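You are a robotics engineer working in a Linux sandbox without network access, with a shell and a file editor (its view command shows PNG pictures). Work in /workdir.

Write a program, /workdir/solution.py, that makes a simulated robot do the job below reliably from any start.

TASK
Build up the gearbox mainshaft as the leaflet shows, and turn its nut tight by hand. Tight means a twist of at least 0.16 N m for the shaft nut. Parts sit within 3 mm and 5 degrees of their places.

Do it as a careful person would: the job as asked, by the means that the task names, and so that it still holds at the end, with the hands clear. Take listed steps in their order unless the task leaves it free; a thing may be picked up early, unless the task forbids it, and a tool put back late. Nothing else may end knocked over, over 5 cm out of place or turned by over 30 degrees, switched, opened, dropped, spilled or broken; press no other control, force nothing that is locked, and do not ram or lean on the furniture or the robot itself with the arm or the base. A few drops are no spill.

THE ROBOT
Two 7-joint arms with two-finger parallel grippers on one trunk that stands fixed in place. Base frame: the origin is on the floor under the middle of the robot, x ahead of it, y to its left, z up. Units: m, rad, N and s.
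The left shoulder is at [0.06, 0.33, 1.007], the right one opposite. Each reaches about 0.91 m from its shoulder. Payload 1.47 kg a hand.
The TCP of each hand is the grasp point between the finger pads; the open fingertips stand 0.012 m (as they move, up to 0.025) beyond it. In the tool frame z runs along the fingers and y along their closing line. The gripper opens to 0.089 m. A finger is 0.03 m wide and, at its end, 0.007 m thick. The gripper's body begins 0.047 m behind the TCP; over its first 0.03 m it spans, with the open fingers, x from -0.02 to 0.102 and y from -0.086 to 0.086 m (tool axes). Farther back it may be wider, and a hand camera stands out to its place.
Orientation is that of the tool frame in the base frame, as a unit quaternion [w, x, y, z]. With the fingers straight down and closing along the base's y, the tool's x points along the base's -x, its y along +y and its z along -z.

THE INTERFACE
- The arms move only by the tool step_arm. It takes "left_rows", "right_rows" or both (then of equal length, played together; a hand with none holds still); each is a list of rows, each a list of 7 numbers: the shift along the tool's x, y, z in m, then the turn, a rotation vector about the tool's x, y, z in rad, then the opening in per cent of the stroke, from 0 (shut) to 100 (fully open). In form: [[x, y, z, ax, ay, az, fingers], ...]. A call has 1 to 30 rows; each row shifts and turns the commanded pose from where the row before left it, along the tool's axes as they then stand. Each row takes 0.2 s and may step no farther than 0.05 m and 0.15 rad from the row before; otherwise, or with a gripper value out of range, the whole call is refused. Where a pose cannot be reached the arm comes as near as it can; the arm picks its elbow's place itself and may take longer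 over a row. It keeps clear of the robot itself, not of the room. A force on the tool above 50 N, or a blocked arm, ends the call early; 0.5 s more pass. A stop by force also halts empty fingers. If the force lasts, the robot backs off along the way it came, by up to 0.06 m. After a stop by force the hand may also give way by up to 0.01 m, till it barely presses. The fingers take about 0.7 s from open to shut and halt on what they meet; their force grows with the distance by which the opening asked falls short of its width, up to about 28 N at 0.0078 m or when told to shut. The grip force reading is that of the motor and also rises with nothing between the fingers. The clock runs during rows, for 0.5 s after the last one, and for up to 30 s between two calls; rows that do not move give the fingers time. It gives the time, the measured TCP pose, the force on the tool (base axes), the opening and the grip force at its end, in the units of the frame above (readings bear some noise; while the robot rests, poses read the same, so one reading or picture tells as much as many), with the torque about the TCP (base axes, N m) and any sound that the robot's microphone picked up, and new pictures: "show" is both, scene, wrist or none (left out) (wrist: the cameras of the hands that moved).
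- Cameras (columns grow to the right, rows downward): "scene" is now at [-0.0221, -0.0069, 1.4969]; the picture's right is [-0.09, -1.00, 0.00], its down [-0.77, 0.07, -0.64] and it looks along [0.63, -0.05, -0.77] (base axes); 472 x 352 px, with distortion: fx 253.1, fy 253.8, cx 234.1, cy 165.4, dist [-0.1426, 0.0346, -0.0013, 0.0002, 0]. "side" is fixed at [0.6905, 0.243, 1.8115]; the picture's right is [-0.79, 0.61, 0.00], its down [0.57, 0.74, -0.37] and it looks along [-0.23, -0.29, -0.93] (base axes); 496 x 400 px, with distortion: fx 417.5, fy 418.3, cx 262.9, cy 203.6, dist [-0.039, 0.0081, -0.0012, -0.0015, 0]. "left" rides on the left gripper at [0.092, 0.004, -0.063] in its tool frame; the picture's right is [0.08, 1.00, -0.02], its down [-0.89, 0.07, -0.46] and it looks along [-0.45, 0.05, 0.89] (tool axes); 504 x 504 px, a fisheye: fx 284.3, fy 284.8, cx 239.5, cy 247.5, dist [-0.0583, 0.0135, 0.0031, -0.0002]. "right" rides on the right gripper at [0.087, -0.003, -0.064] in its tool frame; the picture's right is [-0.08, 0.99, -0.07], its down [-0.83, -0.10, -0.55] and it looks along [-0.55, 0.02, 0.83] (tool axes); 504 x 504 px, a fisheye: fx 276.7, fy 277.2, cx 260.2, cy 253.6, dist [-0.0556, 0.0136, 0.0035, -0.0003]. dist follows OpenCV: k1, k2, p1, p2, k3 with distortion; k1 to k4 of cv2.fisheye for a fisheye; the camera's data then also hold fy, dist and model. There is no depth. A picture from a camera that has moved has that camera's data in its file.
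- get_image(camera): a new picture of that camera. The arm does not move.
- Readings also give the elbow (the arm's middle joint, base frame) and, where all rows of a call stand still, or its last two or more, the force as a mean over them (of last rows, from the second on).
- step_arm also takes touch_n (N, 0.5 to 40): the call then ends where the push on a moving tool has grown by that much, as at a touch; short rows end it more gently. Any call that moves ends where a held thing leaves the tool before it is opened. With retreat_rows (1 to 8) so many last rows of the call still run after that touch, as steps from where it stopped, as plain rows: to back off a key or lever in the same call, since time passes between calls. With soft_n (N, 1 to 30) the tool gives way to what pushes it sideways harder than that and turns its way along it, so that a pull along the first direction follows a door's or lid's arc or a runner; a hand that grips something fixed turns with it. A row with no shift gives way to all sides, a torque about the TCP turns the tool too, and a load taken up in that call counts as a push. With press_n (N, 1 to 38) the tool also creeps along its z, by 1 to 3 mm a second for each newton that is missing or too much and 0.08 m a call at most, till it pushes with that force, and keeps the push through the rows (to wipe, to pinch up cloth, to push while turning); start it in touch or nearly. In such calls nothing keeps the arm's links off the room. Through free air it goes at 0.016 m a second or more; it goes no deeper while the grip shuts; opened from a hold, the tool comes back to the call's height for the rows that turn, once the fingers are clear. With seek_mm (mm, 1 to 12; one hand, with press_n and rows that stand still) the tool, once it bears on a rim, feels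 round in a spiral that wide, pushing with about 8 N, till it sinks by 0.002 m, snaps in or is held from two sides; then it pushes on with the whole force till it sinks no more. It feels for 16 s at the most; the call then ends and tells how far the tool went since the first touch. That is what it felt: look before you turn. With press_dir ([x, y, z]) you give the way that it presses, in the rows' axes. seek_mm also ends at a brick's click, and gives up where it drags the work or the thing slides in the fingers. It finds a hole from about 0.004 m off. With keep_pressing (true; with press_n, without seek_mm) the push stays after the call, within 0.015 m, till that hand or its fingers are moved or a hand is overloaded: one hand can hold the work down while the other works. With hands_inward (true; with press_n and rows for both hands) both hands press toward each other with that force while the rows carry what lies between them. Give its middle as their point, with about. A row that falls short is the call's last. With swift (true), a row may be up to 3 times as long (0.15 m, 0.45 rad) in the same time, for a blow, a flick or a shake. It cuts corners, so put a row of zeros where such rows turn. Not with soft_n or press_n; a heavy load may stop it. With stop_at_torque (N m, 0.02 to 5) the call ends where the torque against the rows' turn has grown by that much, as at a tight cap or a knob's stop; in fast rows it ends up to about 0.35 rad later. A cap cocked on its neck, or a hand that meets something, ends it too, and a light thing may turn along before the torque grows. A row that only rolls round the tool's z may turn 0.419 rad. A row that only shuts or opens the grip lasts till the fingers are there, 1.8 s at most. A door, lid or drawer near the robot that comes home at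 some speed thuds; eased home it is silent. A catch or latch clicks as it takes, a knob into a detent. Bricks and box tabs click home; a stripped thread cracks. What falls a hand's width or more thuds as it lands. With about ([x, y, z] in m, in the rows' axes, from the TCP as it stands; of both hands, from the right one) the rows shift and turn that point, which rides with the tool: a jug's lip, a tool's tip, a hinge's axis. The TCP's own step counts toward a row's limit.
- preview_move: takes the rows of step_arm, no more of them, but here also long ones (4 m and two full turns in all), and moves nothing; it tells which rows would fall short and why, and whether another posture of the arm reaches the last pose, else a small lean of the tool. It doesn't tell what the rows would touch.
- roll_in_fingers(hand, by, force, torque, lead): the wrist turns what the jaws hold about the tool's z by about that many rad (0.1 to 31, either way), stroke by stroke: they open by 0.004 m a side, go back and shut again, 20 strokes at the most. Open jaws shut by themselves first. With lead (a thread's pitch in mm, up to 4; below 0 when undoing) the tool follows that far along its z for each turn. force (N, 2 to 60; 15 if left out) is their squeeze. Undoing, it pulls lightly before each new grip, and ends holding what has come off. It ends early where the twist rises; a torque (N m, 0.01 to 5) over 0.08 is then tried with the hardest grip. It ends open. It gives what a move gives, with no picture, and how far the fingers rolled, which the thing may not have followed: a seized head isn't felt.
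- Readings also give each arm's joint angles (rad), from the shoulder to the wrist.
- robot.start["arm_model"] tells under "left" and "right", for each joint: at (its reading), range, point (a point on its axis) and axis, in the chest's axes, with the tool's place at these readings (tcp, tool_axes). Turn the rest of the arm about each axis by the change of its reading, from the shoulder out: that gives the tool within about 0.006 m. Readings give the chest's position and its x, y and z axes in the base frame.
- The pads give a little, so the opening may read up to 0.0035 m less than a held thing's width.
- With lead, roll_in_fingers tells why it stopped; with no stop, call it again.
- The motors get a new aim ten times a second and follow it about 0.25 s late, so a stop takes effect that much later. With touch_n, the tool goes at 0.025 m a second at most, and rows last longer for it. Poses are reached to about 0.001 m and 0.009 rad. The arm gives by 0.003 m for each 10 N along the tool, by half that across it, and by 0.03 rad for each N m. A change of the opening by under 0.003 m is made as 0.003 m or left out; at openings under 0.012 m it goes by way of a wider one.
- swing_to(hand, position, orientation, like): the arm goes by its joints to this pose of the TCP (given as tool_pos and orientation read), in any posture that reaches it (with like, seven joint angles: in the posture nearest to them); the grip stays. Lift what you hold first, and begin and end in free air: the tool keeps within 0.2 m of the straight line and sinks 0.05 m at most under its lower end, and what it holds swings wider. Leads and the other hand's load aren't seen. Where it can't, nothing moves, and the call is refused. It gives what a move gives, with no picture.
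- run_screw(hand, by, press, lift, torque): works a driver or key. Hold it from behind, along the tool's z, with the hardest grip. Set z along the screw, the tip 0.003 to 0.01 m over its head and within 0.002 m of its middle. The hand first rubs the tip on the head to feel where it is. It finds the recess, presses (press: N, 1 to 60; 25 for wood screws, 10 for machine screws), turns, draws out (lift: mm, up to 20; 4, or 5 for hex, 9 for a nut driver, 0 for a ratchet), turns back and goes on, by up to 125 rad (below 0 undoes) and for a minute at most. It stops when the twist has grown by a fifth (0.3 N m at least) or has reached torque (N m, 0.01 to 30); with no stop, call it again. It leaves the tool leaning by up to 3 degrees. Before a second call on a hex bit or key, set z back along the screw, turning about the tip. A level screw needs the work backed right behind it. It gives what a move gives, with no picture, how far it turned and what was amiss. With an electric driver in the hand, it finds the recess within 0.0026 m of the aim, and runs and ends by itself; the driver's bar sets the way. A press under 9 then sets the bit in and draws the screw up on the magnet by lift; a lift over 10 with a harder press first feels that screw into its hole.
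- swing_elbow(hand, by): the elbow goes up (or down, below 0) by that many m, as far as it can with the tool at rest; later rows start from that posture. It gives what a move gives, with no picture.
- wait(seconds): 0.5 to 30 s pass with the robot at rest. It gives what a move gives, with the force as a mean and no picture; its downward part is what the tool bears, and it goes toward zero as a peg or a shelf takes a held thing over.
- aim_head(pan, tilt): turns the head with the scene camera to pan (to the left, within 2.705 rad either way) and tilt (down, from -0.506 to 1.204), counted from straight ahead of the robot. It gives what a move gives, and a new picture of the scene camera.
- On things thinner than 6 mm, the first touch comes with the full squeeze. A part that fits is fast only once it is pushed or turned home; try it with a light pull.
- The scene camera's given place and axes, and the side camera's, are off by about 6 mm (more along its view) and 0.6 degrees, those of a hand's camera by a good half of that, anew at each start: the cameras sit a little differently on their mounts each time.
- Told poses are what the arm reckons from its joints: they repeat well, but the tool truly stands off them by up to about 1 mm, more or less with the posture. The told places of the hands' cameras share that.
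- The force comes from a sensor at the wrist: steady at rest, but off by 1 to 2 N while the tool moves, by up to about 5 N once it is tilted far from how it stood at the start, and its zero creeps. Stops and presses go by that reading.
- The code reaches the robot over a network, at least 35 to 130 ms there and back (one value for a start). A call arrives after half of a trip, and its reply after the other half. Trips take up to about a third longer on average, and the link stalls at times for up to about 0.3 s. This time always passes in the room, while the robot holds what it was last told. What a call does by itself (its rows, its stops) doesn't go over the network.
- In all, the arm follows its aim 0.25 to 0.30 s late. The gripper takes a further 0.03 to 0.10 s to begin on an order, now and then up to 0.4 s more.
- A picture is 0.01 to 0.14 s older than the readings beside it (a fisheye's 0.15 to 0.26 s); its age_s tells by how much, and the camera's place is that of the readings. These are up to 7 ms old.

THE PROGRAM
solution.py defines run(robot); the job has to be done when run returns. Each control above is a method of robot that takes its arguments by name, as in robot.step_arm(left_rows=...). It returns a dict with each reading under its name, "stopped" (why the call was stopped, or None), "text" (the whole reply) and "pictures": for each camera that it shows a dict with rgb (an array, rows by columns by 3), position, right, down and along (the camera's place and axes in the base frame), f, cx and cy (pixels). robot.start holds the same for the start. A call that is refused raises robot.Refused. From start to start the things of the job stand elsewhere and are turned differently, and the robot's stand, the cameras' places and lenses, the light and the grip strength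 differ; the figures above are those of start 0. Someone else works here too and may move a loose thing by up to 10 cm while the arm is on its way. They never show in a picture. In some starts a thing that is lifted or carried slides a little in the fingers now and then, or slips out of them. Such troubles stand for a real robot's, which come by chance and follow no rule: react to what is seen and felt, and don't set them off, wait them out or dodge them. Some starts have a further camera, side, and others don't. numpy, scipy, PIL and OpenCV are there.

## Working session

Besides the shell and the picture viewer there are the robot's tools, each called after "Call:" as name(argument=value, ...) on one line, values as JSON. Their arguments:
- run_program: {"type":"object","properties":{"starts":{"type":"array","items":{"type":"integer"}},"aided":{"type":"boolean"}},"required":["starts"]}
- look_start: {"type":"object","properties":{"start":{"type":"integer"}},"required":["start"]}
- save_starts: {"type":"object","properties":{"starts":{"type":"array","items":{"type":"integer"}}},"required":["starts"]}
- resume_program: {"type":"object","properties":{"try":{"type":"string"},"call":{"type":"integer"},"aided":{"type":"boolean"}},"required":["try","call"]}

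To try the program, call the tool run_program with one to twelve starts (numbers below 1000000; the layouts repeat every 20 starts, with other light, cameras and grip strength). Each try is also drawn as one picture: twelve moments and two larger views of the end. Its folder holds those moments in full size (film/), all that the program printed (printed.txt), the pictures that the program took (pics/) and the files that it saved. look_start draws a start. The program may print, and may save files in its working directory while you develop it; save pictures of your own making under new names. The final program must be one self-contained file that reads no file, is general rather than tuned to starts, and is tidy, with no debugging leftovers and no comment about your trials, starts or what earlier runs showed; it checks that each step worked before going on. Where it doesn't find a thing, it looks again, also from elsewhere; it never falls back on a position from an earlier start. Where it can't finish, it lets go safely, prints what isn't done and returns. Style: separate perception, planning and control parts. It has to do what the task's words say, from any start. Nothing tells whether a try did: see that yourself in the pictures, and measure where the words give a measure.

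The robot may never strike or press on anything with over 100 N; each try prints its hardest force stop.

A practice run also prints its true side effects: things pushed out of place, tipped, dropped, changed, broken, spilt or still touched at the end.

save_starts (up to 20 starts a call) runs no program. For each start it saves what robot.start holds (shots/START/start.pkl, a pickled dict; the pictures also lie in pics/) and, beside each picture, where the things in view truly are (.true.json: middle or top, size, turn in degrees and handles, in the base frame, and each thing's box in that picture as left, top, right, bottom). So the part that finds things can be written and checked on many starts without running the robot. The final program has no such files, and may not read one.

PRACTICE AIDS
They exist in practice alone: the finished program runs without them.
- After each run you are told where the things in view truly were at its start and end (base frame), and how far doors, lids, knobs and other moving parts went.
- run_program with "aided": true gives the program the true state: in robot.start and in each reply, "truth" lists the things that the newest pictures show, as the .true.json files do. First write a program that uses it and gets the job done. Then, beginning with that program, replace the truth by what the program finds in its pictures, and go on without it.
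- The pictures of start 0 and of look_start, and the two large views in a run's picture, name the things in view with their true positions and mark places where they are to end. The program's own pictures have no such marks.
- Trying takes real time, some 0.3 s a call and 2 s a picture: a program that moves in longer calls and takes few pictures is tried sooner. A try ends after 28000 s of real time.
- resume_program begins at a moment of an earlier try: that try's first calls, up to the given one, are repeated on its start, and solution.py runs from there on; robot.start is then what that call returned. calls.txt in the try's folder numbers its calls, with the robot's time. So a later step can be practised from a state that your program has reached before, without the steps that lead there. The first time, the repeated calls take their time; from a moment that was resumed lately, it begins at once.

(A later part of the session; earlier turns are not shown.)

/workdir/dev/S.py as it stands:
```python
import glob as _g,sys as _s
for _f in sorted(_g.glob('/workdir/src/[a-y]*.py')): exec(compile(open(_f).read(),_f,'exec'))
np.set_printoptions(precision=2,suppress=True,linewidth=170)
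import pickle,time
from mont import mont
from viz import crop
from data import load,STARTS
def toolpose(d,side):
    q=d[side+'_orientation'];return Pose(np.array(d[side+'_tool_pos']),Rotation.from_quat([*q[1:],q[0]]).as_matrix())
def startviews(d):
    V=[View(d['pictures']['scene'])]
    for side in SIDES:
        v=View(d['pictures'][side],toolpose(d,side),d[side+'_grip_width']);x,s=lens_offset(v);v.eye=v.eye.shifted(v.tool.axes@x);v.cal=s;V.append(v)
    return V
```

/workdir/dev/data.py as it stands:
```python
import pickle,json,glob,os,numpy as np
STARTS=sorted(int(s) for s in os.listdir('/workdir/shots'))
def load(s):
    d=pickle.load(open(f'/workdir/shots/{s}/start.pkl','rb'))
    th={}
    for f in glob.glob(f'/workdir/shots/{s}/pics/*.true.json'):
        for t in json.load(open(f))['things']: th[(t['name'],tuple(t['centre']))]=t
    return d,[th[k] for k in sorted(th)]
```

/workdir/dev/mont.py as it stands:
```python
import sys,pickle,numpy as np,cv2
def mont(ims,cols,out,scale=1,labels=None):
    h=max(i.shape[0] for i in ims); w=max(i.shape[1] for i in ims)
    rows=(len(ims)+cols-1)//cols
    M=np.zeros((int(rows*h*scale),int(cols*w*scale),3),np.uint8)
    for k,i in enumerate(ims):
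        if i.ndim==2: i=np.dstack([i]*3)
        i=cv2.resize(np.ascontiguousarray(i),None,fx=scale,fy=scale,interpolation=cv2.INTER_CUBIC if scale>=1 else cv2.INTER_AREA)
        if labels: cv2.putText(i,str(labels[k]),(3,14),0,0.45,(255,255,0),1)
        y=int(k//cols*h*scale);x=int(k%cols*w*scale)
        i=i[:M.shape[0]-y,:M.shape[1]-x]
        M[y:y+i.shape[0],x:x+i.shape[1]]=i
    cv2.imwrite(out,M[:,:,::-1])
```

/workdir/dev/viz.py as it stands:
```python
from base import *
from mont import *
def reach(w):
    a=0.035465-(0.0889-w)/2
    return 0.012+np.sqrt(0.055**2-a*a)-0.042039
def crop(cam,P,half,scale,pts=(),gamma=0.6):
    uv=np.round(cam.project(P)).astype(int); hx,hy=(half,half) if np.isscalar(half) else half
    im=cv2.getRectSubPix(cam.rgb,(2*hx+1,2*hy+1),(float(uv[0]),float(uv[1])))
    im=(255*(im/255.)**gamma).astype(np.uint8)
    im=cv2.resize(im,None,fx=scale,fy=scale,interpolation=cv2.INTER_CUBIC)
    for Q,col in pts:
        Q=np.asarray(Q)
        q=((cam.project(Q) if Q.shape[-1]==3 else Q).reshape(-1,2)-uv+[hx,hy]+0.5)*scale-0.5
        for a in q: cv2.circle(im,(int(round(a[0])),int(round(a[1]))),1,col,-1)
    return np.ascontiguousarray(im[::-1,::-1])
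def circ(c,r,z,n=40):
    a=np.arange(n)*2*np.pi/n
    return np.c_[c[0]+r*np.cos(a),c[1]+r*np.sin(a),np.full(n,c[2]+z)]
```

```bash
cd /workdir && cat dev/base.py dev/e4.py dev/t12.py dev/pm.py
```

```text
import numpy as np, cv2, pickle
from scipy.spatial.transform import Rotation as Rot

def quat_R(q): return Rot.from_quat([q[1],q[2],q[3],q[0]]).as_matrix()
def R_quat(R):
    q=Rot.from_matrix(R).as_quat(); return [float(q[3]),float(q[0]),float(q[1]),float(q[2])]
DOWN=np.diag([-1.,1.,-1.])
def Rz(a): return Rot.from_rotvec([0,0,a]).as_matrix()
def Ry(a): return Rot.from_rotvec([0,a,0]).as_matrix()
def Rx(a): return Rot.from_rotvec([a,0,0]).as_matrix()

class Cam:
    def __init__(s,p):
        s.rgb=p.get('rgb'); s.pos=np.array(p['position'],float)
        R=np.array([p['right'],p['down'],p['along']],float)
        u,_,vt=np.linalg.svd(R); s.R=u@vt
        s.fx=p['f']; s.fy=p.get('fy',p['f']); s.cx=p['cx']; s.cy=p['cy']
        s.dist=np.array(p.get('dist',[0]*5),float); s.fish=p.get('model')=='fisheye'
        s.K=np.array([[s.fx,0,s.cx],[0,s.fy,s.cy],[0,0,1.]])
    def project(s,P):
        c=(np.asarray(P,float)-s.pos)@s.R.T
        x,y,z=c[...,0],c[...,1],c[...,2]
        d=s.dist
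        if s.fish:
            r=np.hypot(x,y)+1e-12; t=np.arctan2(r,z); t2=t*t
            k=t*(1+t2*(d[0]+t2*(d[1]+t2*(d[2]+t2*d[3]))))/r
            u,v=x*k,y*k
        else:
            z=np.maximum(z,1e-6);x=x/z;y=y/z;r2=x*x+y*y
            k=1+r2*(d[0]+r2*(d[1]+r2*d[4]))
            u=x*k+2*d[2]*x*y+d[3]*(r2+2*x*x); v=y*k+d[2]*(r2+2*y*y)+2*d[3]*x*y
        return np.stack([u*s.fx+s.cx,v*s.fy+s.cy],-1)
    def rays(s,uv):
        uv=np.asarray(uv,float).reshape(-1,1,2)
        n=(cv2.fisheye.undistortPoints(uv,s.K,s.dist[:4]) if s.fish else cv2.undistortPoints(uv,s.K,s.dist))[:,0]
        d=np.c_[n,np.ones(len(n))]@s.R
        return d/np.linalg.norm(d,axis=1,keepdims=True)
    def onz(s,uv,z):
        d=s.rays(uv); return s.pos+d*((z-s.pos[2])/d[:,2])[:,None]
    def sample(s,P,interp=cv2.INTER_CUBIC):
        uv=s.project(P).astype(np.float32)
        return cv2.remap(s.rgb,uv[...,0],uv[...,1],interp)
    def ortho(s,c,z,half,res,interp=cv2.INTER_CUBIC):
        hx,hy=(half,half) if np.isscalar(half) else half
        xs=c[0]+np.arange(hx,-hx,-res); ys=c[1]+np.arange(hy,-hy,-res)
        X,Y=np.meshgrid(xs,ys,indexing='ij')
        return s.sample(np.stack([X,Y,np.full_like(X,z)],-1),interp)

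class Arm:
    def __init__(s,robot,side):
        s.robot=robot; s.side=side; s.r=robot.start; s.grip=min(100,s.r[side+'_grip_width']/0.089*100)
        s.sync()
    def read(s):
        s.p=np.array(s.r[s.side+'_tool_pos']); s.R=quat_R(s.r[s.side+'_orientation'])
        s.F=np.array(s.r[s.side+'_contact_force']); s.T=np.array(s.r[s.side+'_wrist_torque']); s.w=s.r[s.side+'_grip_width']
    def sync(s):
        s.read(); s.cp=s.p.copy(); s.cR=s.R.copy()
    def rows(s,p,R,grip,step=0.04):
        rv=Rot.from_matrix(s.cR.T@R).as_rotvec()
        n=int(max(1,np.ceil(np.linalg.norm(p-s.cp)/step),np.ceil(np.linalg.norm(rv)/0.14)))
        out=[];Rc=s.cR
        for i in range(n):
            out.append([*(Rc.T@(p-s.cp)/n),*(rv/n),grip]); Rc=Rc@Rot.from_rotvec(rv/n).as_matrix()
        return [[float(x) for x in r] for r in out]
    def step(s,rows,**kw):
        s.r=s.robot.step_arm(**{s.side+'_rows':rows},**kw); s.read()
        for r in rows:
            s.cp=s.cp+s.cR@r[:3]; s.cR=s.cR@Rot.from_rotvec(r[3:6]).as_matrix()
        if s.r['stopped'] or 'soft_n' in kw or 'press_n' in kw or np.linalg.norm(s.cp-s.p)>0.005: s.sync()
        elif not kw: s.cp=s.cp+0.4*(s.p-s.cp); s.cR=Rot.from_rotvec(0.4*Rot.from_matrix(s.R@s.cR.T).as_rotvec()).as_matrix()@s.cR
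        return s.r
    def go(s,p=None,R=None,grip=None,step=0.04,hold=0,**kw):
        p=s.cp if p is None else np.array(p,float); R=s.cR if R is None else R
        if grip is not None: s.grip=grip
        rows=s.rows(p,R,s.grip,step)+[[0,0,0,0,0,0,s.grip]]*hold
        while rows:
            s.step(rows[:30],**kw); rows=rows[30:]
            if s.r['stopped']: print('stopped',s.r['stopped'][:100]);break
        return s.r
    def pic(s):
        return s.robot.get_image(camera=s.side)['pictures'][s.side]

def reach(w):
    a=0.035465-(0.0889-w)/2
    return 0.012+np.sqrt(0.055**2-a*a)-0.042039
np.set_printoptions(precision=2,suppress=True)
S=np.array([0.6135,-0.1173,0.7412]); Z=0.7412; TOP=0.160; UP=np.array([0,0,1.])
def turn(a,p,yaw,tilt,g=None):
    y0=getattr(a,'yaw',0); n=int(abs(yaw-y0)/2)+1; p0=a.cp.copy()
    for i in range(1,n+1): a.go(p0+(np.array(p)-p0)*i/n,Rz(y0+(yaw-y0)*i/n)@Ry(-tilt)@DOWN,g)
    a.yaw=yaw
def pick(a,c,d,yaw,tilt,u):
    Y=Rz(yaw); R=Y@Ry(-tilt)@DOWN
    off=R.T@(Y[:,0]*u-0.0005*UP)+[0.015 if tilt else 0,0,reach(d-0.001)]
    p=np.array([c[0],c[1],Z])-R@off
    g=min(100,(d+0.016)/0.089*100)
    turn(a,[p[0],p[1],0.95],yaw,tilt,g)
    a.go(p+0.02*UP,R);a.go(p,R);a.step([[0,0,0,0,0,0,0]]*2); a.grip=0
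    print('grip',a.w,a.F)
    a.go(p+0.18*UP,R,step=0.02);print('lift',a.w,a.F)
    return off,g
def run(robot):
    r=Arm(robot,'right');l=Arm(robot,'left')
    T=robot.start['truth']; seat=0.030
    def true(n):
        return [(t['centre'],t['tilt'],t['foot_top_z'],t['yaw']) for t in robot.get_image(camera='side')['truth'] if t['name']==n]
    plan=[('large bearing',l,0,.66,.003),('large gear',r,0,.66,.003),('synchro ring',r,0,.66,.001),('synchro hub',l,-.3,.66,.003),('synchro ring',r,-4.4,0,0),
      ('medium gear',r,-.3,0,0),('bronze spacer',r,-.8,0,0),('small gear',r,0,0,0),('small bearing',r,-4.4,0,0),('shaft nut',r,0,0,0)]
    for n,a,yaw,tilt,u in plan:
        t=[t for t in T if t['name']==n][0];T.remove(t);c=t['centre'];d=t['size'][0]
        print('=====',n,a.r['clock'])
        if n=='shaft nut':
            off,g=pick(l,c,d,0,0,0);c=[0.5,0.05];p=np.array([*c,Z])-DOWN@off
            l.go(p+0.1*UP);l.go(p+0.005*UP);l.go(p);l.go(grip=g,hold=1);l.go(p+0.2*UP);l.go([0.4,0.35,1.0])
        for k in range(4):
            off,g=pick(a,c,d,yaw,tilt,u)
            R=Ry(-tilt)@DOWN; p=S-R@off
            turn(a,p+0.18*UP,0,tilt); a.go(p+(TOP+0.004)*UP,R,hold=2) if a.w>0.01 else a.go([0.45,0.3 if a is l else -0.35,1.0]); F0=a.F.copy();tr=true(n);print('true',tr)
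            if a.w>0.01: break
            c=[x[0] for x in tr if x[0][2]<0.77][0]
        else: return
        goal=seat-(0.0038 if n=='synchro ring' else 0)
        for z in np.arange(TOP-0.008,goal-0.018,-0.012):
            a.go(p+z*UP,R,step=0.003,touch_n=5);print('  ',round(z*1e3),(a.p-p)*1e3,a.F-F0,a.T,a.w)
            if a.r['stopped']: break
        print('goal',goal,[k for k in a.r if 'sound' in k or 'hear' in k])
        if (a.p-p)[2]>goal+0.004:
            a.step([[0,0,0,0,0,0,0]]*5,press_n=10,seek_mm=4,press_dir=list(map(float,-R[2])));print('seek',(a.p-p)*1e3,a.F-F0,a.r['text'].split('head pan')[1])
            if n!='shaft nut':
                a.go([a.p[0],a.p[1],p[2]+goal-0.004],R,step=0.003,touch_n=6);print('  ',(a.p-p)*1e3,a.F-F0,a.T,a.w)
        if n=='shaft nut':
            for i in range(2):
                a.r=robot.roll_in_fingers(hand=a.side,by=31,lead=1.5,torque=0.25);a.sync();print((a.p-p)*1e3,a.r['text'].split('head pan')[1],true(n))
        elif n!='synchro ring': seat+=t['size'][2]
        a.go(grip=g,hold=1);a.go([a.p[0],a.p[1],0.95]);turn(a,[0.45,0.3 if a is l else -0.35,1.0],0,0)
        print('true',true(n))
from S import *
out={};ims=[]
for s in sorted(STARTS,key=lambda s:(s%20,s)):
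    d,T=load(s);V=startviews(d);p=spot_stand(V)
    g=ground_plan(p,(0.11,0.11),0.001);b=blueness(V[1:],g)
    m=(cv2.blur(b,(3,3))>0.15).astype(np.uint8);m=cv2.morphologyEx(m,cv2.MORPH_OPEN,np.ones((7,7)))
    c=max(cv2.findContours(m,0,1)[0],key=cv2.contourArea);(u,v),(w,h),a=cv2.minAreaRect(c)
    if w<h: w,h,a=h,w,a-90
    print(s,p*1e3,round(V[1].cal,2),round(V[2].cal,2),np.array([(p[0]-0.11)*1e3+v,(p[1]-.11)*1e3+u,w,h,-a]),[(t['centre'],t['yaw']) for t in T if 'leaf' in t['name']])
    out[s%20]=(p[0]-0.11+v*1e-3,p[1]-.11+u*1e-3,np.radians(-a))
pickle.dump(out,open('stands.pkl','wb'))
from ef import *
K={'large bearing':dict(bore=12,cyl=[(25.,0,14.4)],rings=[15.5,21.5]),
'large gear':dict(bore=12,cyl=[(38,0,13.5),(23,13.5,21.5),(17,21.5,25.3)]),
'synchro hub':dict(bore=12,cyl=[(17,0,4),(28,4,7.5),(25,7.5,16.5),(28,16.5,20),(17,20,23.85)]),
'medium gear':dict(bore=12,cyl=[(17,0,4),(23,4,8),(27.8,8,21.45)]),
'synchro ring':dict(bore=17.7,cyl=[(25.2,0,4),(23.5,4,7.95)]),
'bronze spacer':dict(bore=12,cyl=[(16.9,0,11.65)]),
'small gear':dict(bore=9.3,cyl=[(22.5,0,13.55)]),
'small bearing':dict(bore=9.3,cyl=[(20.3,0,11.65)],rings=[12.5,17]),
'shaft nut':dict(bore=9,cyl=[(17,0,12.6)])}
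def vis(k,P,eye):
    t=np.geomspace(0.0004,0.08,30)
    d=eye-P;d/=np.linalg.norm(d,axis=1,keepdims=True)
    Q=(P[:,None]+d[:,None]*t[:,None])*1e3;r=np.hypot(Q[...,0],Q[...,1]);z=Q[...,2]
    h=np.zeros(r.shape,bool)
    for R,a,b in k['cyl']: h|=(r<R-0.1)&(r>k['bore']+0.1)&(z>a+.01)&(z<b-.01)
    return ~h.any(1)
def outline(k,eye,n=48):
    C=[(R,z) for R,a,b in k['cyl'] for z in(a,b)]+[(r,k['cyl'][-1][2]) for r in [k['bore']]+k.get('rings',[])]+[(k['bore'],0)]
    a=np.arange(n)*2*np.pi/n
    P=np.vstack([np.c_[r*np.cos(a),r*np.sin(a),z+0*a] for r,z in C])*1e-3;T=np.tile(np.c_[-np.sin(a),np.cos(a),0*a],(len(C),1))
    v=vis(k,P,eye);return P[v],T[v]
SH=dict(bore=-1,cyl=[(27,8,24),(15,24,28),(11,28,117),(8.6,120,144),(8,144,155),(7,155,156)])
def sides(k,eye,step=2e-3):
    e=np.array([-eye[1],eye[0],0])/np.hypot(*eye[:2]);P=[]
    for R,a,b in k['cyl']:
        for z in np.arange(a*1e-3+step/2,b*1e-3,step): P+=[e*R*1e-3+[0,0,z],-e*R*1e-3+[0,0,z]]
    P=np.array(P);P=P[vis(k,P,eye)];return P,np.tile([0,0,1.],(len(P),1))
```

View /workdir/start0/pics/000_scene.png

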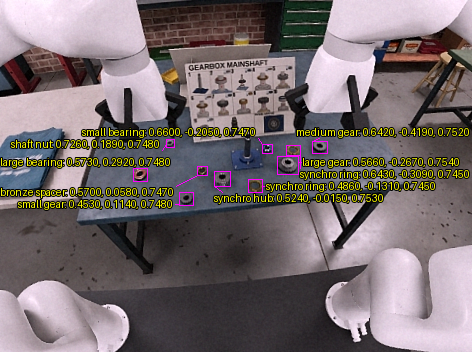

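View /workdir/start0/pics/000_right.png

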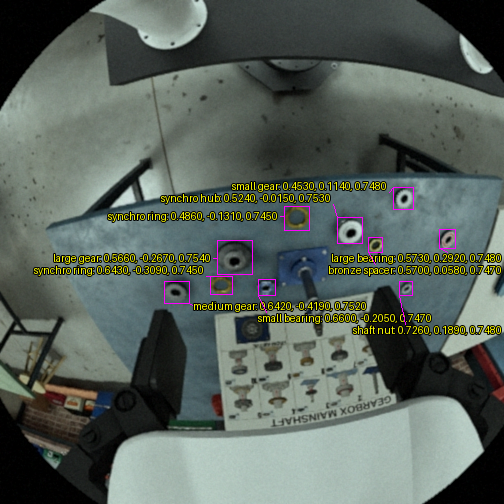

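```bash
cd /workdir && cat runs/008_start0/printed.txt | head -150; ls runs/008_start0 runs/008_start0/film; cat start0/pics/000_right.json; python -c "
import pickle
d=pickle.load(open('shots/0/start.pkl','rb'))
print(d.keys()); print(d['arm_model']); print(d['text'])"
```

```text
===== large bearing 0.0
grip 0.0491 [ 0.1 -0.9  0. ]
lift 0.0491 [ 0.7  0.  -1.5]
true [([0.61, -0.072, 0.927], 0, [0.92, 0.935], 165.0)]
   152 [ -6.62  41.1  174.85] [ 0.  -0.5  0.3] [0.06 0.07 0.06] 0.0491
   140 [ -6.92  37.9  171.55] [-0.2 -0.3  0.3] [0.03 0.05 0.04] 0.0491
   128 [ -7.32  35.3  166.15] [ 0.  -0.8  0.6] [0.09 0.09 0.09] 0.0491
   116 [ -7.82  31.8  159.05] [ 0.  -0.4  1.4] [-0.01  0.07  0.03] 0.0491
stopped stopped in row 3 (left hand): the force on the tool changed by as much as was asked; the commanded p
   104 [ -7.92  30.8  158.95] [-0.2 -0.6  1.7] [-0.01  0.07  0.03] 0.0491
goal 0.03 []
seek [ -9.42  37.   151.75] [-0.4  0.1  2. ] , tilt: [-0.086, 0.883]
stopped in row 5 (left hand): it sank and bears again, or is held from two sides; the commanded pose is now the measured one
stopped stopped in row 3 (left hand): the force on the tool changed by as much as was asked; the commanded p
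   [ -9.72  37.2  151.45] [-1.5  0.7  1.5] [0.01 0.05 0.02] 0.0491
true [([0.619, -0.051, 0.754], 14, [0.739, 0.77], -134.0)]
===== large gear 0.0
grip 0.0753 [-1.4 -1.4  0.2]
lift 0.0753 [ 0.   0.  -3.8]
true [([0.588, -0.2, 0.934], 0, [0.921, 0.947], 70.0)]
   152 [-26.45 -83.6  179.34] [-0.1  0.1  0. ] [-0.2  -0.24  0.16] 0.0753
   140 [-26.45 -83.6  179.34] [-0.1  0.  -0.1] [-0.2  -0.24  0.16] 0.0753
   128 [-26.45 -83.6  179.34] [0. 0. 0.] [-0.19 -0.23  0.17] 0.0753
   116 [-26.45 -83.6  179.34] [0. 0. 0.] [-0.2  -0.22  0.17] 0.0753
   104 [-26.45 -83.6  179.34] [0.1 0.  0.1] [-0.2  -0.21  0.17] 0.0753
   92 [-26.45 -83.7  179.34] [0.1 0.  0. ] [-0.2  -0.22  0.17] 0.0753
   80 [-26.45 -83.7  179.34] [0.  0.2 0.1] [-0.22 -0.22  0.15] 0.0753
   68 [-26.45 -83.7  179.34] [-0.1  0.1  0.1] [-0.21 -0.24  0.17] 0.0753
   56 [-26.45 -83.7  179.44] [ 0.  -0.2  0.2] [-0.18 -0.21  0.18] 0.0753
   44 [-26.45 -83.7  179.44] [ 0.  -0.1  0.1] [-0.19 -0.23  0.18] 0.0753
   32 [-26.45 -83.7  179.44] [-0.1 -0.2  0.2] [-0.18 -0.24  0.19] 0.0753
goal 0.044 []
seek [-26.15 -83.6   99.94] [ 2.6 -0.4  2.3] , tilt: [-0.086, 0.883]
   [-25.15 -83.9   40.34] [ 2.5 -0.3  2.4] [-0.05 -0.02  0.02] 0.0753
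true [([0.586, -0.214, 0.758], 6, [0.74, 0.775], 70.0)]
===== synchro ring 155.7
grip 0.0495 [ 0.1  0.3 -0.2]
lift 0.0491 [-0.1  0.3 -0.2]
true [([0.495, -0.13, 0.925], 1, [0.921, 0.929], 126.0), ([0.643, -0.309, 0.745], 0, [0.741, 0.749], -148.0)]
   152 [-119.22  -13.5   180.45] [ 0.  -0.1  0.1] [-0.03 -0.06  0.03] 0.0491
   140 [-119.22  -13.5   180.45] [-0.1 -0.1  0.1] [-0.03 -0.07  0.02] 0.0491
   128 [-119.22  -13.5   180.45] [ 0.  -0.2  0.1] [-0.03 -0.05  0.02] 0.0491
   116 [-119.22  -13.5   180.45] [ 0.  -0.1  0.1] [-0.03 -0.05  0.02] 0.0491
   104 [-119.22  -13.5   180.45] [ 0.1 -0.2  0.1] [-0.02 -0.05  0.03] 0.0491
   92 [-119.22  -13.5   180.45] [0.1 0.  0. ] [-0.04 -0.06  0.01] 0.0491
   80 [-119.22  -13.5   180.45] [-0.1 -0.1 -0.1] [-0.03 -0.08  0.02] 0.0491
   68 [-115.52  -13.5   177.35] [-2.3 -1.1  2. ] [ 0.13 -0.07  0.2 ] 0.0491
   56 [-115.52  -13.5   177.35] [-2.3 -1.2  2.1] [ 0.13 -0.07  0.2 ] 0.0491
goal 0.06520000000000001 []
seek [-123.32  -12.9    96.65] [ 0.1  0.2 -0.1] , tilt: [-0.086, 0.883]
   [-123.42  -13.2    60.95] [ 0.2 -0.3  0. ] [-0.02 -0.04  0.03] 0.0491
true [([0.492, -0.131, 0.745], 0, [0.741, 0.749], 126.0), ([0.643, -0.309, 0.745], 0, [0.741, 0.749], -148.0)]
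===== synchro hub 30.8
grip 0.0 [ 0.7 -0.3  0.1]
lift 0.0 [ 0.6 -0.3  0.1]
true [([0.524, -0.015, 0.753], 0, [0.741, 0.765], 173.0)]
grip 0.055 [ 0.4 -0.4  0.2]
lift 0.055 [ 0.8 -0.5 -1.8]
true [([0.595, -0.094, 0.932], 0, [0.92, 0.944], -173.0)]
   152 [-19.31  23.6  176.52] [ 0.1  0.  -0.2] [0.06 0.1  0.05] 0.055
   140 [-19.11  21.8  170.72] [0.  0.2 0.1] [0.04 0.11 0.03] 0.055
   128 [-17.71  21.7  165.42] [0.5 0.2 0. ] [0.03 0.16 0.03] 0.055
   116 [-16.91  19.8  160.22] [-0.2 -0.2 -0.2] [0.08 0.06 0.07] 0.055
stopped stopped in row 3 (left hand): the force on the tool changed by as much as was asked; the commanded p
   104 [-16.41  19.   159.72] [ 0.4 -0.1  1.7] [0.03 0.12 0.06] 0.055
goal 0.069 []
seek [-25.41  21.5  149.12] [-0.1  0.3 -0.2] , tilt: [-0.086, 0.883]
stopped in row 5 (left hand): it sank and bears again, or is held from two sides; the commanded pose is now the measured one
stopped stopped in row 3 (left hand): the force on the tool changed by as much as was asked; the commanded p
   [-24.81  21.8  149.02] [-0.8 -0.1  1.4] [0.01 0.02 0.03] 0.0542
true [([0.474, 0.029, 0.753], 180, [0.741, 0.765], -16.0)]
===== synchro ring 272.0
grip 0.0491 [-0.2 -0.2  0. ]
lift 0.0491 [-0.1  0.2 -0.9]
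stopped stopped in row 11 (right hand): the held thing left the tool; the commanded pose is now the measured
true [([0.492, -0.131, 0.745], 0, [0.741, 0.749], 126.0), ([0.615, -0.116, 0.768], 0, [0.764, 0.772], 108.0)]
grip 0.0495 [-0.1  0.  -0.3]
lift 0.0495 [-0.3  0.2 -0.8]
true [([0.612, -0.117, 0.91], 0, [0.906, 0.914], 18.0), ([0.615, -0.116, 0.768], 0, [0.764, 0.772], 108.0)]
   152 [  0.    -0.5  152.17] [0.1 0.2 0.2] [-0.03 -0.05  0.02] 0.0495
   140 [ -0.1    0.   139.77] [0.1 0.2 0.5] [-0.03 -0.04  0.01] 0.0495
   128 [  0.4    0.1  128.37] [0.3 0.1 0.2] [-0.01  0.    0.01] 0.0495
   116 [ -0.2    0.1  116.17] [0.2 0.2 0.2] [-0.02 -0.03  0.01] 0.0495
   104 [  0.     0.   103.87] [0.2 0.1 0.3] [-0.02 -0.03  0.02] 0.0495
   92 [ 0.1  -0.4  92.17] [0.1 0.1 0.1] [-0.01 -0.04  0.01] 0.0495
stopped stopped in row 3 (right hand): the force on the tool changed by as much as was asked; the commanded 
   80 [-0.2  -0.1  90.37] [-0.1  0.   0.8] [-0.02 -0.03  0.01] 0.0495
goal 0.0892 []
true [([0.613, -0.117, 0.776], 0, [0.772, 0.78], 16.0), ([0.615, -0.116, 0.768], 0, [0.764, 0.772], 109.0)]
===== medium gear 384.1
grip 0.055 [-0.3  0.1  0. ]
lift 0.055 [-0.3  0.  -2. ]
true [([0.613, -0.117, 0.916], 0, [0.905, 0.927], 94.0)]
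   152 [  0.     0.   152.57] [-0.1  0.1  0.3] [-0.01 -0.05  0.01] 0.055
   140 [ -0.6   -0.3  140.87] [0.  0.  0.4] [ 0.   -0.02  0.01] 0.055
   128 [ -0.3    0.2  128.07] [0.  0.  0.1] [ 0.   -0.03  0.02] 0.055
   116 [  0.3    0.   116.47] [2.5 0.  0.2] [-0.01 -0.1   0.02] 0.055
   104 [  0.3   -0.2  105.17] [ 2.8 -0.1  1.4] [ 0.   -0.09  0.01] 0.055
   92 [ 0.4  -0.1  93.37] [ 3.3 -0.1  1. ] [-0.03 -0.04  0.02] 0.055
stopped stopped in row 3 (right hand): the force on the tool changed by as much as was asked; the commanded 
   80 [ 0.2  -0.3  91.07] [ 0.  -1.2  2.3] [ 0.03 -0.06  0.04] 0.055
goal 0.093 []
true [([0.613, -0.117, 0.786], 0, [0.776, 0.797], 106.0)]
===== bronze spacer 412.2
grip 0.0331 [-0.2  0.1 -0.1]
lift 0.0331 [ 0.   0.2 -0.7]
true [([0.613, -0.117, 0.911], 0, [0.906, 0.917], 95.0)]
   152 [ -0.4   -0.4  151.75] [0.2 0.1 0.5] [-0.02  0.    0.01] 0.0331
   140 [ -0.1   -0.1  140.15] [0.  0.2 0.3] [-0.04 -0.03  0.01] 0.0331
   128 [  0.4   -0.8  127.85] [-0.1  0.   0.3] [-0.03 -0.05  0.01] 0.0331
stopped stopped in row 4 (right hand): the force on the tool changed by as much as was asked; the commanded 
   116 [ -0.2   -0.2  119.75] [0.1 0.1 0.2] [-0.03 -0.01  0.01] 0.0331
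goal 0.114 []
seek [-0.5  -0.2  88.55] [0.1 0.3 0.8] , tilt: [-0.086, 0.883]
stopped in row 5 (right hand): it sank and bears again, or is held from two sides; the commanded pose is now the measured one
   [ -0.6   -0.3  110.35] [-0.1  0.   0. ] [-0.01 -0.03  0.  ] 0.0331
true [([0.613, -0.117, 0.802], 0, [0.797, 0.808], 103.0)]
===== small gear 441.8
grip 0.0437 [-1.1 -0.2  2.6]
lift 0.0437 [-0.2  0.1 -1.6]
true [([0.614, -0.116, 0.91], 0, [0.904, 0.917], 11.0)]
   152 [ -0.3    0.3  151.88] [0.  0.  0.1] [-0.04 -0.04  0.01] 0.0437
stopped stopped in row 4 (right hand): the force on the tool changed by as much as was asked; the commanded 
   140 [ -0.6    0.1  146.78] [0.2 0.  0.1] [-0.05 -0.01  0.01] 0.0437
goal 0.126 []
seek [ -1.7   -0.5  122.58] [0.6 0.1 1.1] , tilt: [-0.086, 0.883]
stopped in row 5 (right hand): it sank and bears again, or is held from two sides; the commanded pose is now the measured one
   [ -1.2   -0.5  123.08] [1.  1.8 1.7] [0.03 0.   0.02] 0.0437
true [([0.614, -0.117, 0.87], 0, [0.863, 0.877], 13.0)]
===== small bearing 473.2
grip 0.0402 [ 0.2 -0.1  6.3]
lift 0.0402 [-0.1  0.5 -0.9]
true [([0.613, -0.117, 0.906], 0, [0.901, 0.912], -3.0)]
   152 [  0.2    0.   152.35] [-0.1  0.   0.2] [-0.04 -0.05  0.02] 0.0402
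   140 [  0.4   -0.1  139.85] [ 0.1 -0.1  0.2] [-0.02 -0.03  0.02] 0.0402
stopped stopped in row 3 (right hand): the force on the tool changed by as much as was asked; the commanded 
   128 [  0.3    0.2  138.95] [-0.1 -0.4  0.9] [-0.02 -0.02  0.01] 0.0402
goal 0.139 []
true [([0.614, -0.116, 0.882], 0, [0.876, 0.888], -3.0)]
===== shaft nut 506.3
grip 0.0 [ 0.8 -0.2 -0.3]
lift 0.0 [ 0.3 -0.3 -0.4]
stopped stopped in row 1 (left hand): the force on the tool passed its limit at 51 N (the readings are from 
stopped stopped in row 1 (right hand): the force on the tool passed its limit at 50 N (the readings are from
grip 0.0 [ 0.   0.3 -0.3]
lift 0.0 [ 0.2  0.2 -0.2]
true []
Traceback (most recent call last):
runs/008_start0:
calls.txt
film
film.png
pics
printed.txt
solution.py

runs/008_start0/film:
00_0s.png
01_27s.png
02_48s.png
03_82s.png
04_120s.png
05_162s.png
06_192s.png
07_243s.png
08_313s.png
09_389s.png
10_459s.png
11_538s.png
{"position": [0.2399, -0.2181, 1.2355], "right": [0.0771, 0.9947, 0.0681], "down": [0.8303, -0.1019, 0.5478], "along": [0.5519, 0.0144, -0.8338], "f": 276.7, "cx": 260.2, "cy": 253.6, "fy": 277.2, "dist": [-0.0556, 0.0136, 0.0035, -0.0003], "model": "fisheye", "age_s": 0.208}dict_keys(['stopped', 'text', 'clock', 'left_tool_pos', 'left_orientation', 'left_contact_force', 'left_wrist_torque', 'left_grip_width', 'left_gripper_force', 'left_joint angles', 'left_elbow', 'right_tool_pos', 'right_orientation', 'right_contact_force', 'right_wrist_torque', 'right_grip_width', 'right_gripper_force', 'right_joint angles', 'right_elbow', 'chest position', 'chest axes', 'head pan, tilt', 'pictures', 'arm_model'])
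{'left': {'at': [0.83619, -0.34348, -0.20316, 1.86715, -0.0672, 1.61042, -2.49826], 'range': [[-3.05433, 3.05433], [-2.02458, 2.05949], [-3.05433, 3.05433], [-0.05236, 3.15905], [-3.05433, 3.05433], [-1.65806, 3.10669], [-3.05433, 3.05433]], 'point': [[0.06, 0.33, 0.0], [0.06, 0.33, 0.0], [-0.0061, 0.4032, 0.2759], [0.0342, 0.3744, 0.2932], [0.309, 0.1756, 0.3843], [0.309, 0.1756, 0.3843], [0.3698, 0.13, 0.2873]], 'axis': [[0.0, 0.0, -1.0], [0.7421, 0.6703, 0.0], [0.2257, -0.2499, -0.9416], [0.5995, 0.7975, -0.0679], [-0.8004, 0.5982, -0.0404], [0.5987, 0.801, -0.0009], [0.0, 0.0011, 1.0]], 'slides': [False, False, False, False, False, False, False], 'tcp': [0.3698, 0.1298, 0.1375], 'tool_axes': [[-1.0, -0.0015, 0.0], [-0.0015, 1.0, -0.0011], [0.0, -0.0011, -1.0]]}, 'right': {'at': [1.17496, -0.65258, -0.44314, 1.94046, -0.2707, 1.79874, -2.38866], 'range': [[-3.05433, 3.05433], [-2.02458, 2.05949], [-3.05433, 3.05433], [-0.05236, 3.15905], [-3.05433, 3.05433], [-1.65806, 3.10669], [-3.05433, 3.05433]], 'point': [[0.06, -0.33, 0.0], [0.06, -0.33, 0.0], [-0.0086, -0.4942, 0.2328], [0.0267, -0.4681, 0.2616], [0.2723, -0.2666, 0.4113], [0.2723, -0.2666, 0.4113], [0.3277, -0.2148, 0.3141]], 'axis': [[0.0, 0.0, 1.0], [-0.9227, 0.3855, 0.0], [-0.2341, -0.5603, 0.7945], [-0.7022, 0.6627, 0.2604], [0.7116, 0.6658, 0.2245], [-0.6832, 0.7302, -0.0002], [-0.001, -0.0012, -1.0]], 'slides': [False, False, False, False, False, False, False], 'tcp': [0.3276, -0.215, 0.1644], 'tool_axes': [[-1.0, 0.0008, 0.001], [0.0008, 1.0, -0.0012], [-0.001, -0.0012, -1.0]]}}
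clock: 0.0
left_tool_pos: [0.3699, 0.13, 1.1445]
left_orientation: [0.0, -0.001, 1.0, -0.001]
left_contact_force: [0.0, 0.0, 0.0]
left_wrist_torque: [0.0, 0.0, 0.0]
left_grip_width: 0.0889
left_gripper_force: 0.1
left_joint angles: [0.836, -0.344, -0.202, 1.868, -0.066, 1.611, -2.498]
left_elbow: [0.034, 0.374, 1.3]
right_tool_pos: [0.3275, -0.215, 1.1715]
right_orientation: [-0.001, 0.0, 1.0, -0.001]
right_contact_force: [0.0, 0.0, 0.0]
right_wrist_torque: [0.0, 0.0, 0.0]
right_grip_width: 0.0889
right_gripper_force: 0.1
right_joint angles: [1.175, -0.653, -0.443, 1.941, -0.271, 1.799, -2.389]
right_elbow: [0.0271, -0.468, 1.2689]
chest position: [0.0, -0.0001, 1.007]
chest axes: [[1.0, 0.0004, 0.0], [-0.0004, 1.0, 0.0], [0.0, 0.0, 1.0]]
head pan, tilt: [-0.086, 0.883]
```

```bash
cd /workdir/dev && cat t10.py && cat > t13.py <<'E'
from S import *
names={}
for s in STARTS:
    d,T=load(s)
    for t in T: names[t['name']]=names.get(t['name'],0)+1
print(names)
print([t for t in load(0)[1] if 'leaf' in t['name']])
L=pickle.load(open('../runs/006_start0/log.pkl','rb'))
print([(l[0],l[4]) for l in L])
ims=[l[1]['rgb'] for l in L if 'shaft'==l[0]]
for l in L:
    if l[0]=='shaft': print(l[4],l[2],np.array(l[1]['position']))
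mont(ims[:12],4,'a.png',0.9)
E
python t13.py
```

```text
from pm import *
from data import *
np.set_printoptions(precision=2,suppress=True,linewidth=150)
d,T=load(0);M=mounts(d)
L=pickle.load(open('../runs/006_start0/log.pkl','rb'))
ims=[]
for side in('right','left'):
    cs=[mk(l[1],M[side]) for l in L if l[0]=='shaft' and l[4]==side]
    c0=np.array([0.618,-0.116,0.7412])
    O=[[np.vstack(z) for z in zip(outline(SH,c.pos-c0,24),sides(SH,c.pos-c0))] for c in cs];N=[normals(c,c0+P,T_) for c,(P,T_) in zip(cs,O)]
    for sel in(slice(0,4),slice(4,7),slice(0,7)):
        f=lambda X,s:sum(support(c,c0+X[:,None,:3]+(1+X[:,None,3:])*P,n_,s).mean(1) for c,(P,_),n_ in list(zip(cs,O,N))[sel])
        x,v=search(f,np.zeros(4),[.002,.002,.001,.005]);print(side,(c0+x[:3])*1e3,x[3],v)
    for i in(0,5):
        ims.append(crop(cs[i],c0+[0,0,0.09],(50,110),4.5,[(c0+x[:3]+(1+x[3])*O[i][0],(255,0,0))]))
mont(ims,4,'a.png')
{'bronze spacer': 40, 'large bearing': 40, 'large gear': 40, 'medium gear': 40, 'shaft nut': 40, 'small bearing': 40, 'small gear': 40, 'synchro hub': 40, 'synchro ring': 80, 'mainshaft leaflet': 8}
[]
[('shaft', 'right'), ('shaft', 'right'), ('shaft', 'right'), ('shaft', 'right'), ('shaft', 'right'), ('shaft', 'right'), ('shaft', 'right'), ('large gear hi', 'right'), ('large gear mid', 'right'), ('large gear open', 'right'), ('large gear shut', 'right'), ('large gear up', 'right'), ('medium gear hi', 'right'), ('medium gear mid', 'right'), ('medium gear open', 'right'), ('medium gear shut', 'right'), ('medium gear up', 'right'), ('small bearing hi', 'right'), ('small bearing mid', 'right'), ('small bearing open', 'right'), ('small bearing shut', 'right'), ('small bearing up', 'right'), ('synchro ring hi', 'right'), ('synchro ring mid', 'right'), ('synchro ring open',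 'right'), ('synchro ring shut', 'right'), ('synchro ring up', 'right'), ('synchro ring hi', 'right'), ('synchro ring mid', 'right'), ('synchro ring open', 'right'), ('synchro ring shut', 'right'), ('synchro ring up', 'right'), ('shaft', 'left'), ('shaft', 'left'), ('shaft', 'left'), ('shaft', 'left'), ('shaft', 'left'), ('shaft', 'left'), ('shaft', 'left'), ('large bearing hi', 'left'), ('large bearing mid', 'left'), ('large bearing open', 'left'), ('large bearing shut', 'left'), ('large bearing up', 'left'), ('synchro hub hi', 'left'), ('synchro hub mid', 'left'), ('synchro hub open', 'left'), ('synchro hub shut', 'left'), ('synchro hub up', 'left'), ('bronze spacer hi', 'left'), ('bronze spacer mid', 'left'), ('bronze spacer open', 'left'), ('bronze spacer shut', 'left'), ('bronze spacer up', 'left'), ('small gear hi', 'left'), ('small gear mid', 'left'), ('small gear open', 'left'), ('small gear shut', 'left'), ('small gear up', 'left'), ('shaft nut hi', 'left'), ('shaft nut mid', 'left'), ('shaft nut open', 'left'), ('shaft nut shut', 'left'), ('shaft nut up', 'left')]
right [ 0.62 -0.12  0.94] [ 0.53 -0.12  1.  ]
right [ 0.62 -0.12  0.93] [ 0.6  -0.03  1.  ]
right [ 0.62 -0.12  0.93] [ 0.7  -0.08  1.  ]
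right [ 0.62 -0.12  0.94] [ 0.66 -0.19  1.  ]
right [ 0.62 -0.12  0.94] [ 0.56 -0.03  0.94]
right [ 0.62 -0.12  0.94] [ 0.51 -0.12  0.94]
right [ 0.62 -0.12  0.94] [ 0.52 -0.16  0.94]
left [ 0.61 -0.1   0.95] [ 0.51 -0.1   1.01]
left [ 0.61 -0.1   0.95] [ 0.52 -0.12  1.01]
left [ 0.61 -0.1   0.95] [ 0.54 -0.16  1.01]
left [ 0.61 -0.11  0.94] [ 0.52 -0.11  1.  ]
left [ 0.61 -0.11  0.94] [ 0.53 -0.17  0.97]
left [ 0.62 -0.12  0.94] [ 0.51 -0.11  0.93]
left [ 0.62 -0.12  0.94] [ 0.52 -0.07  0.93]
```

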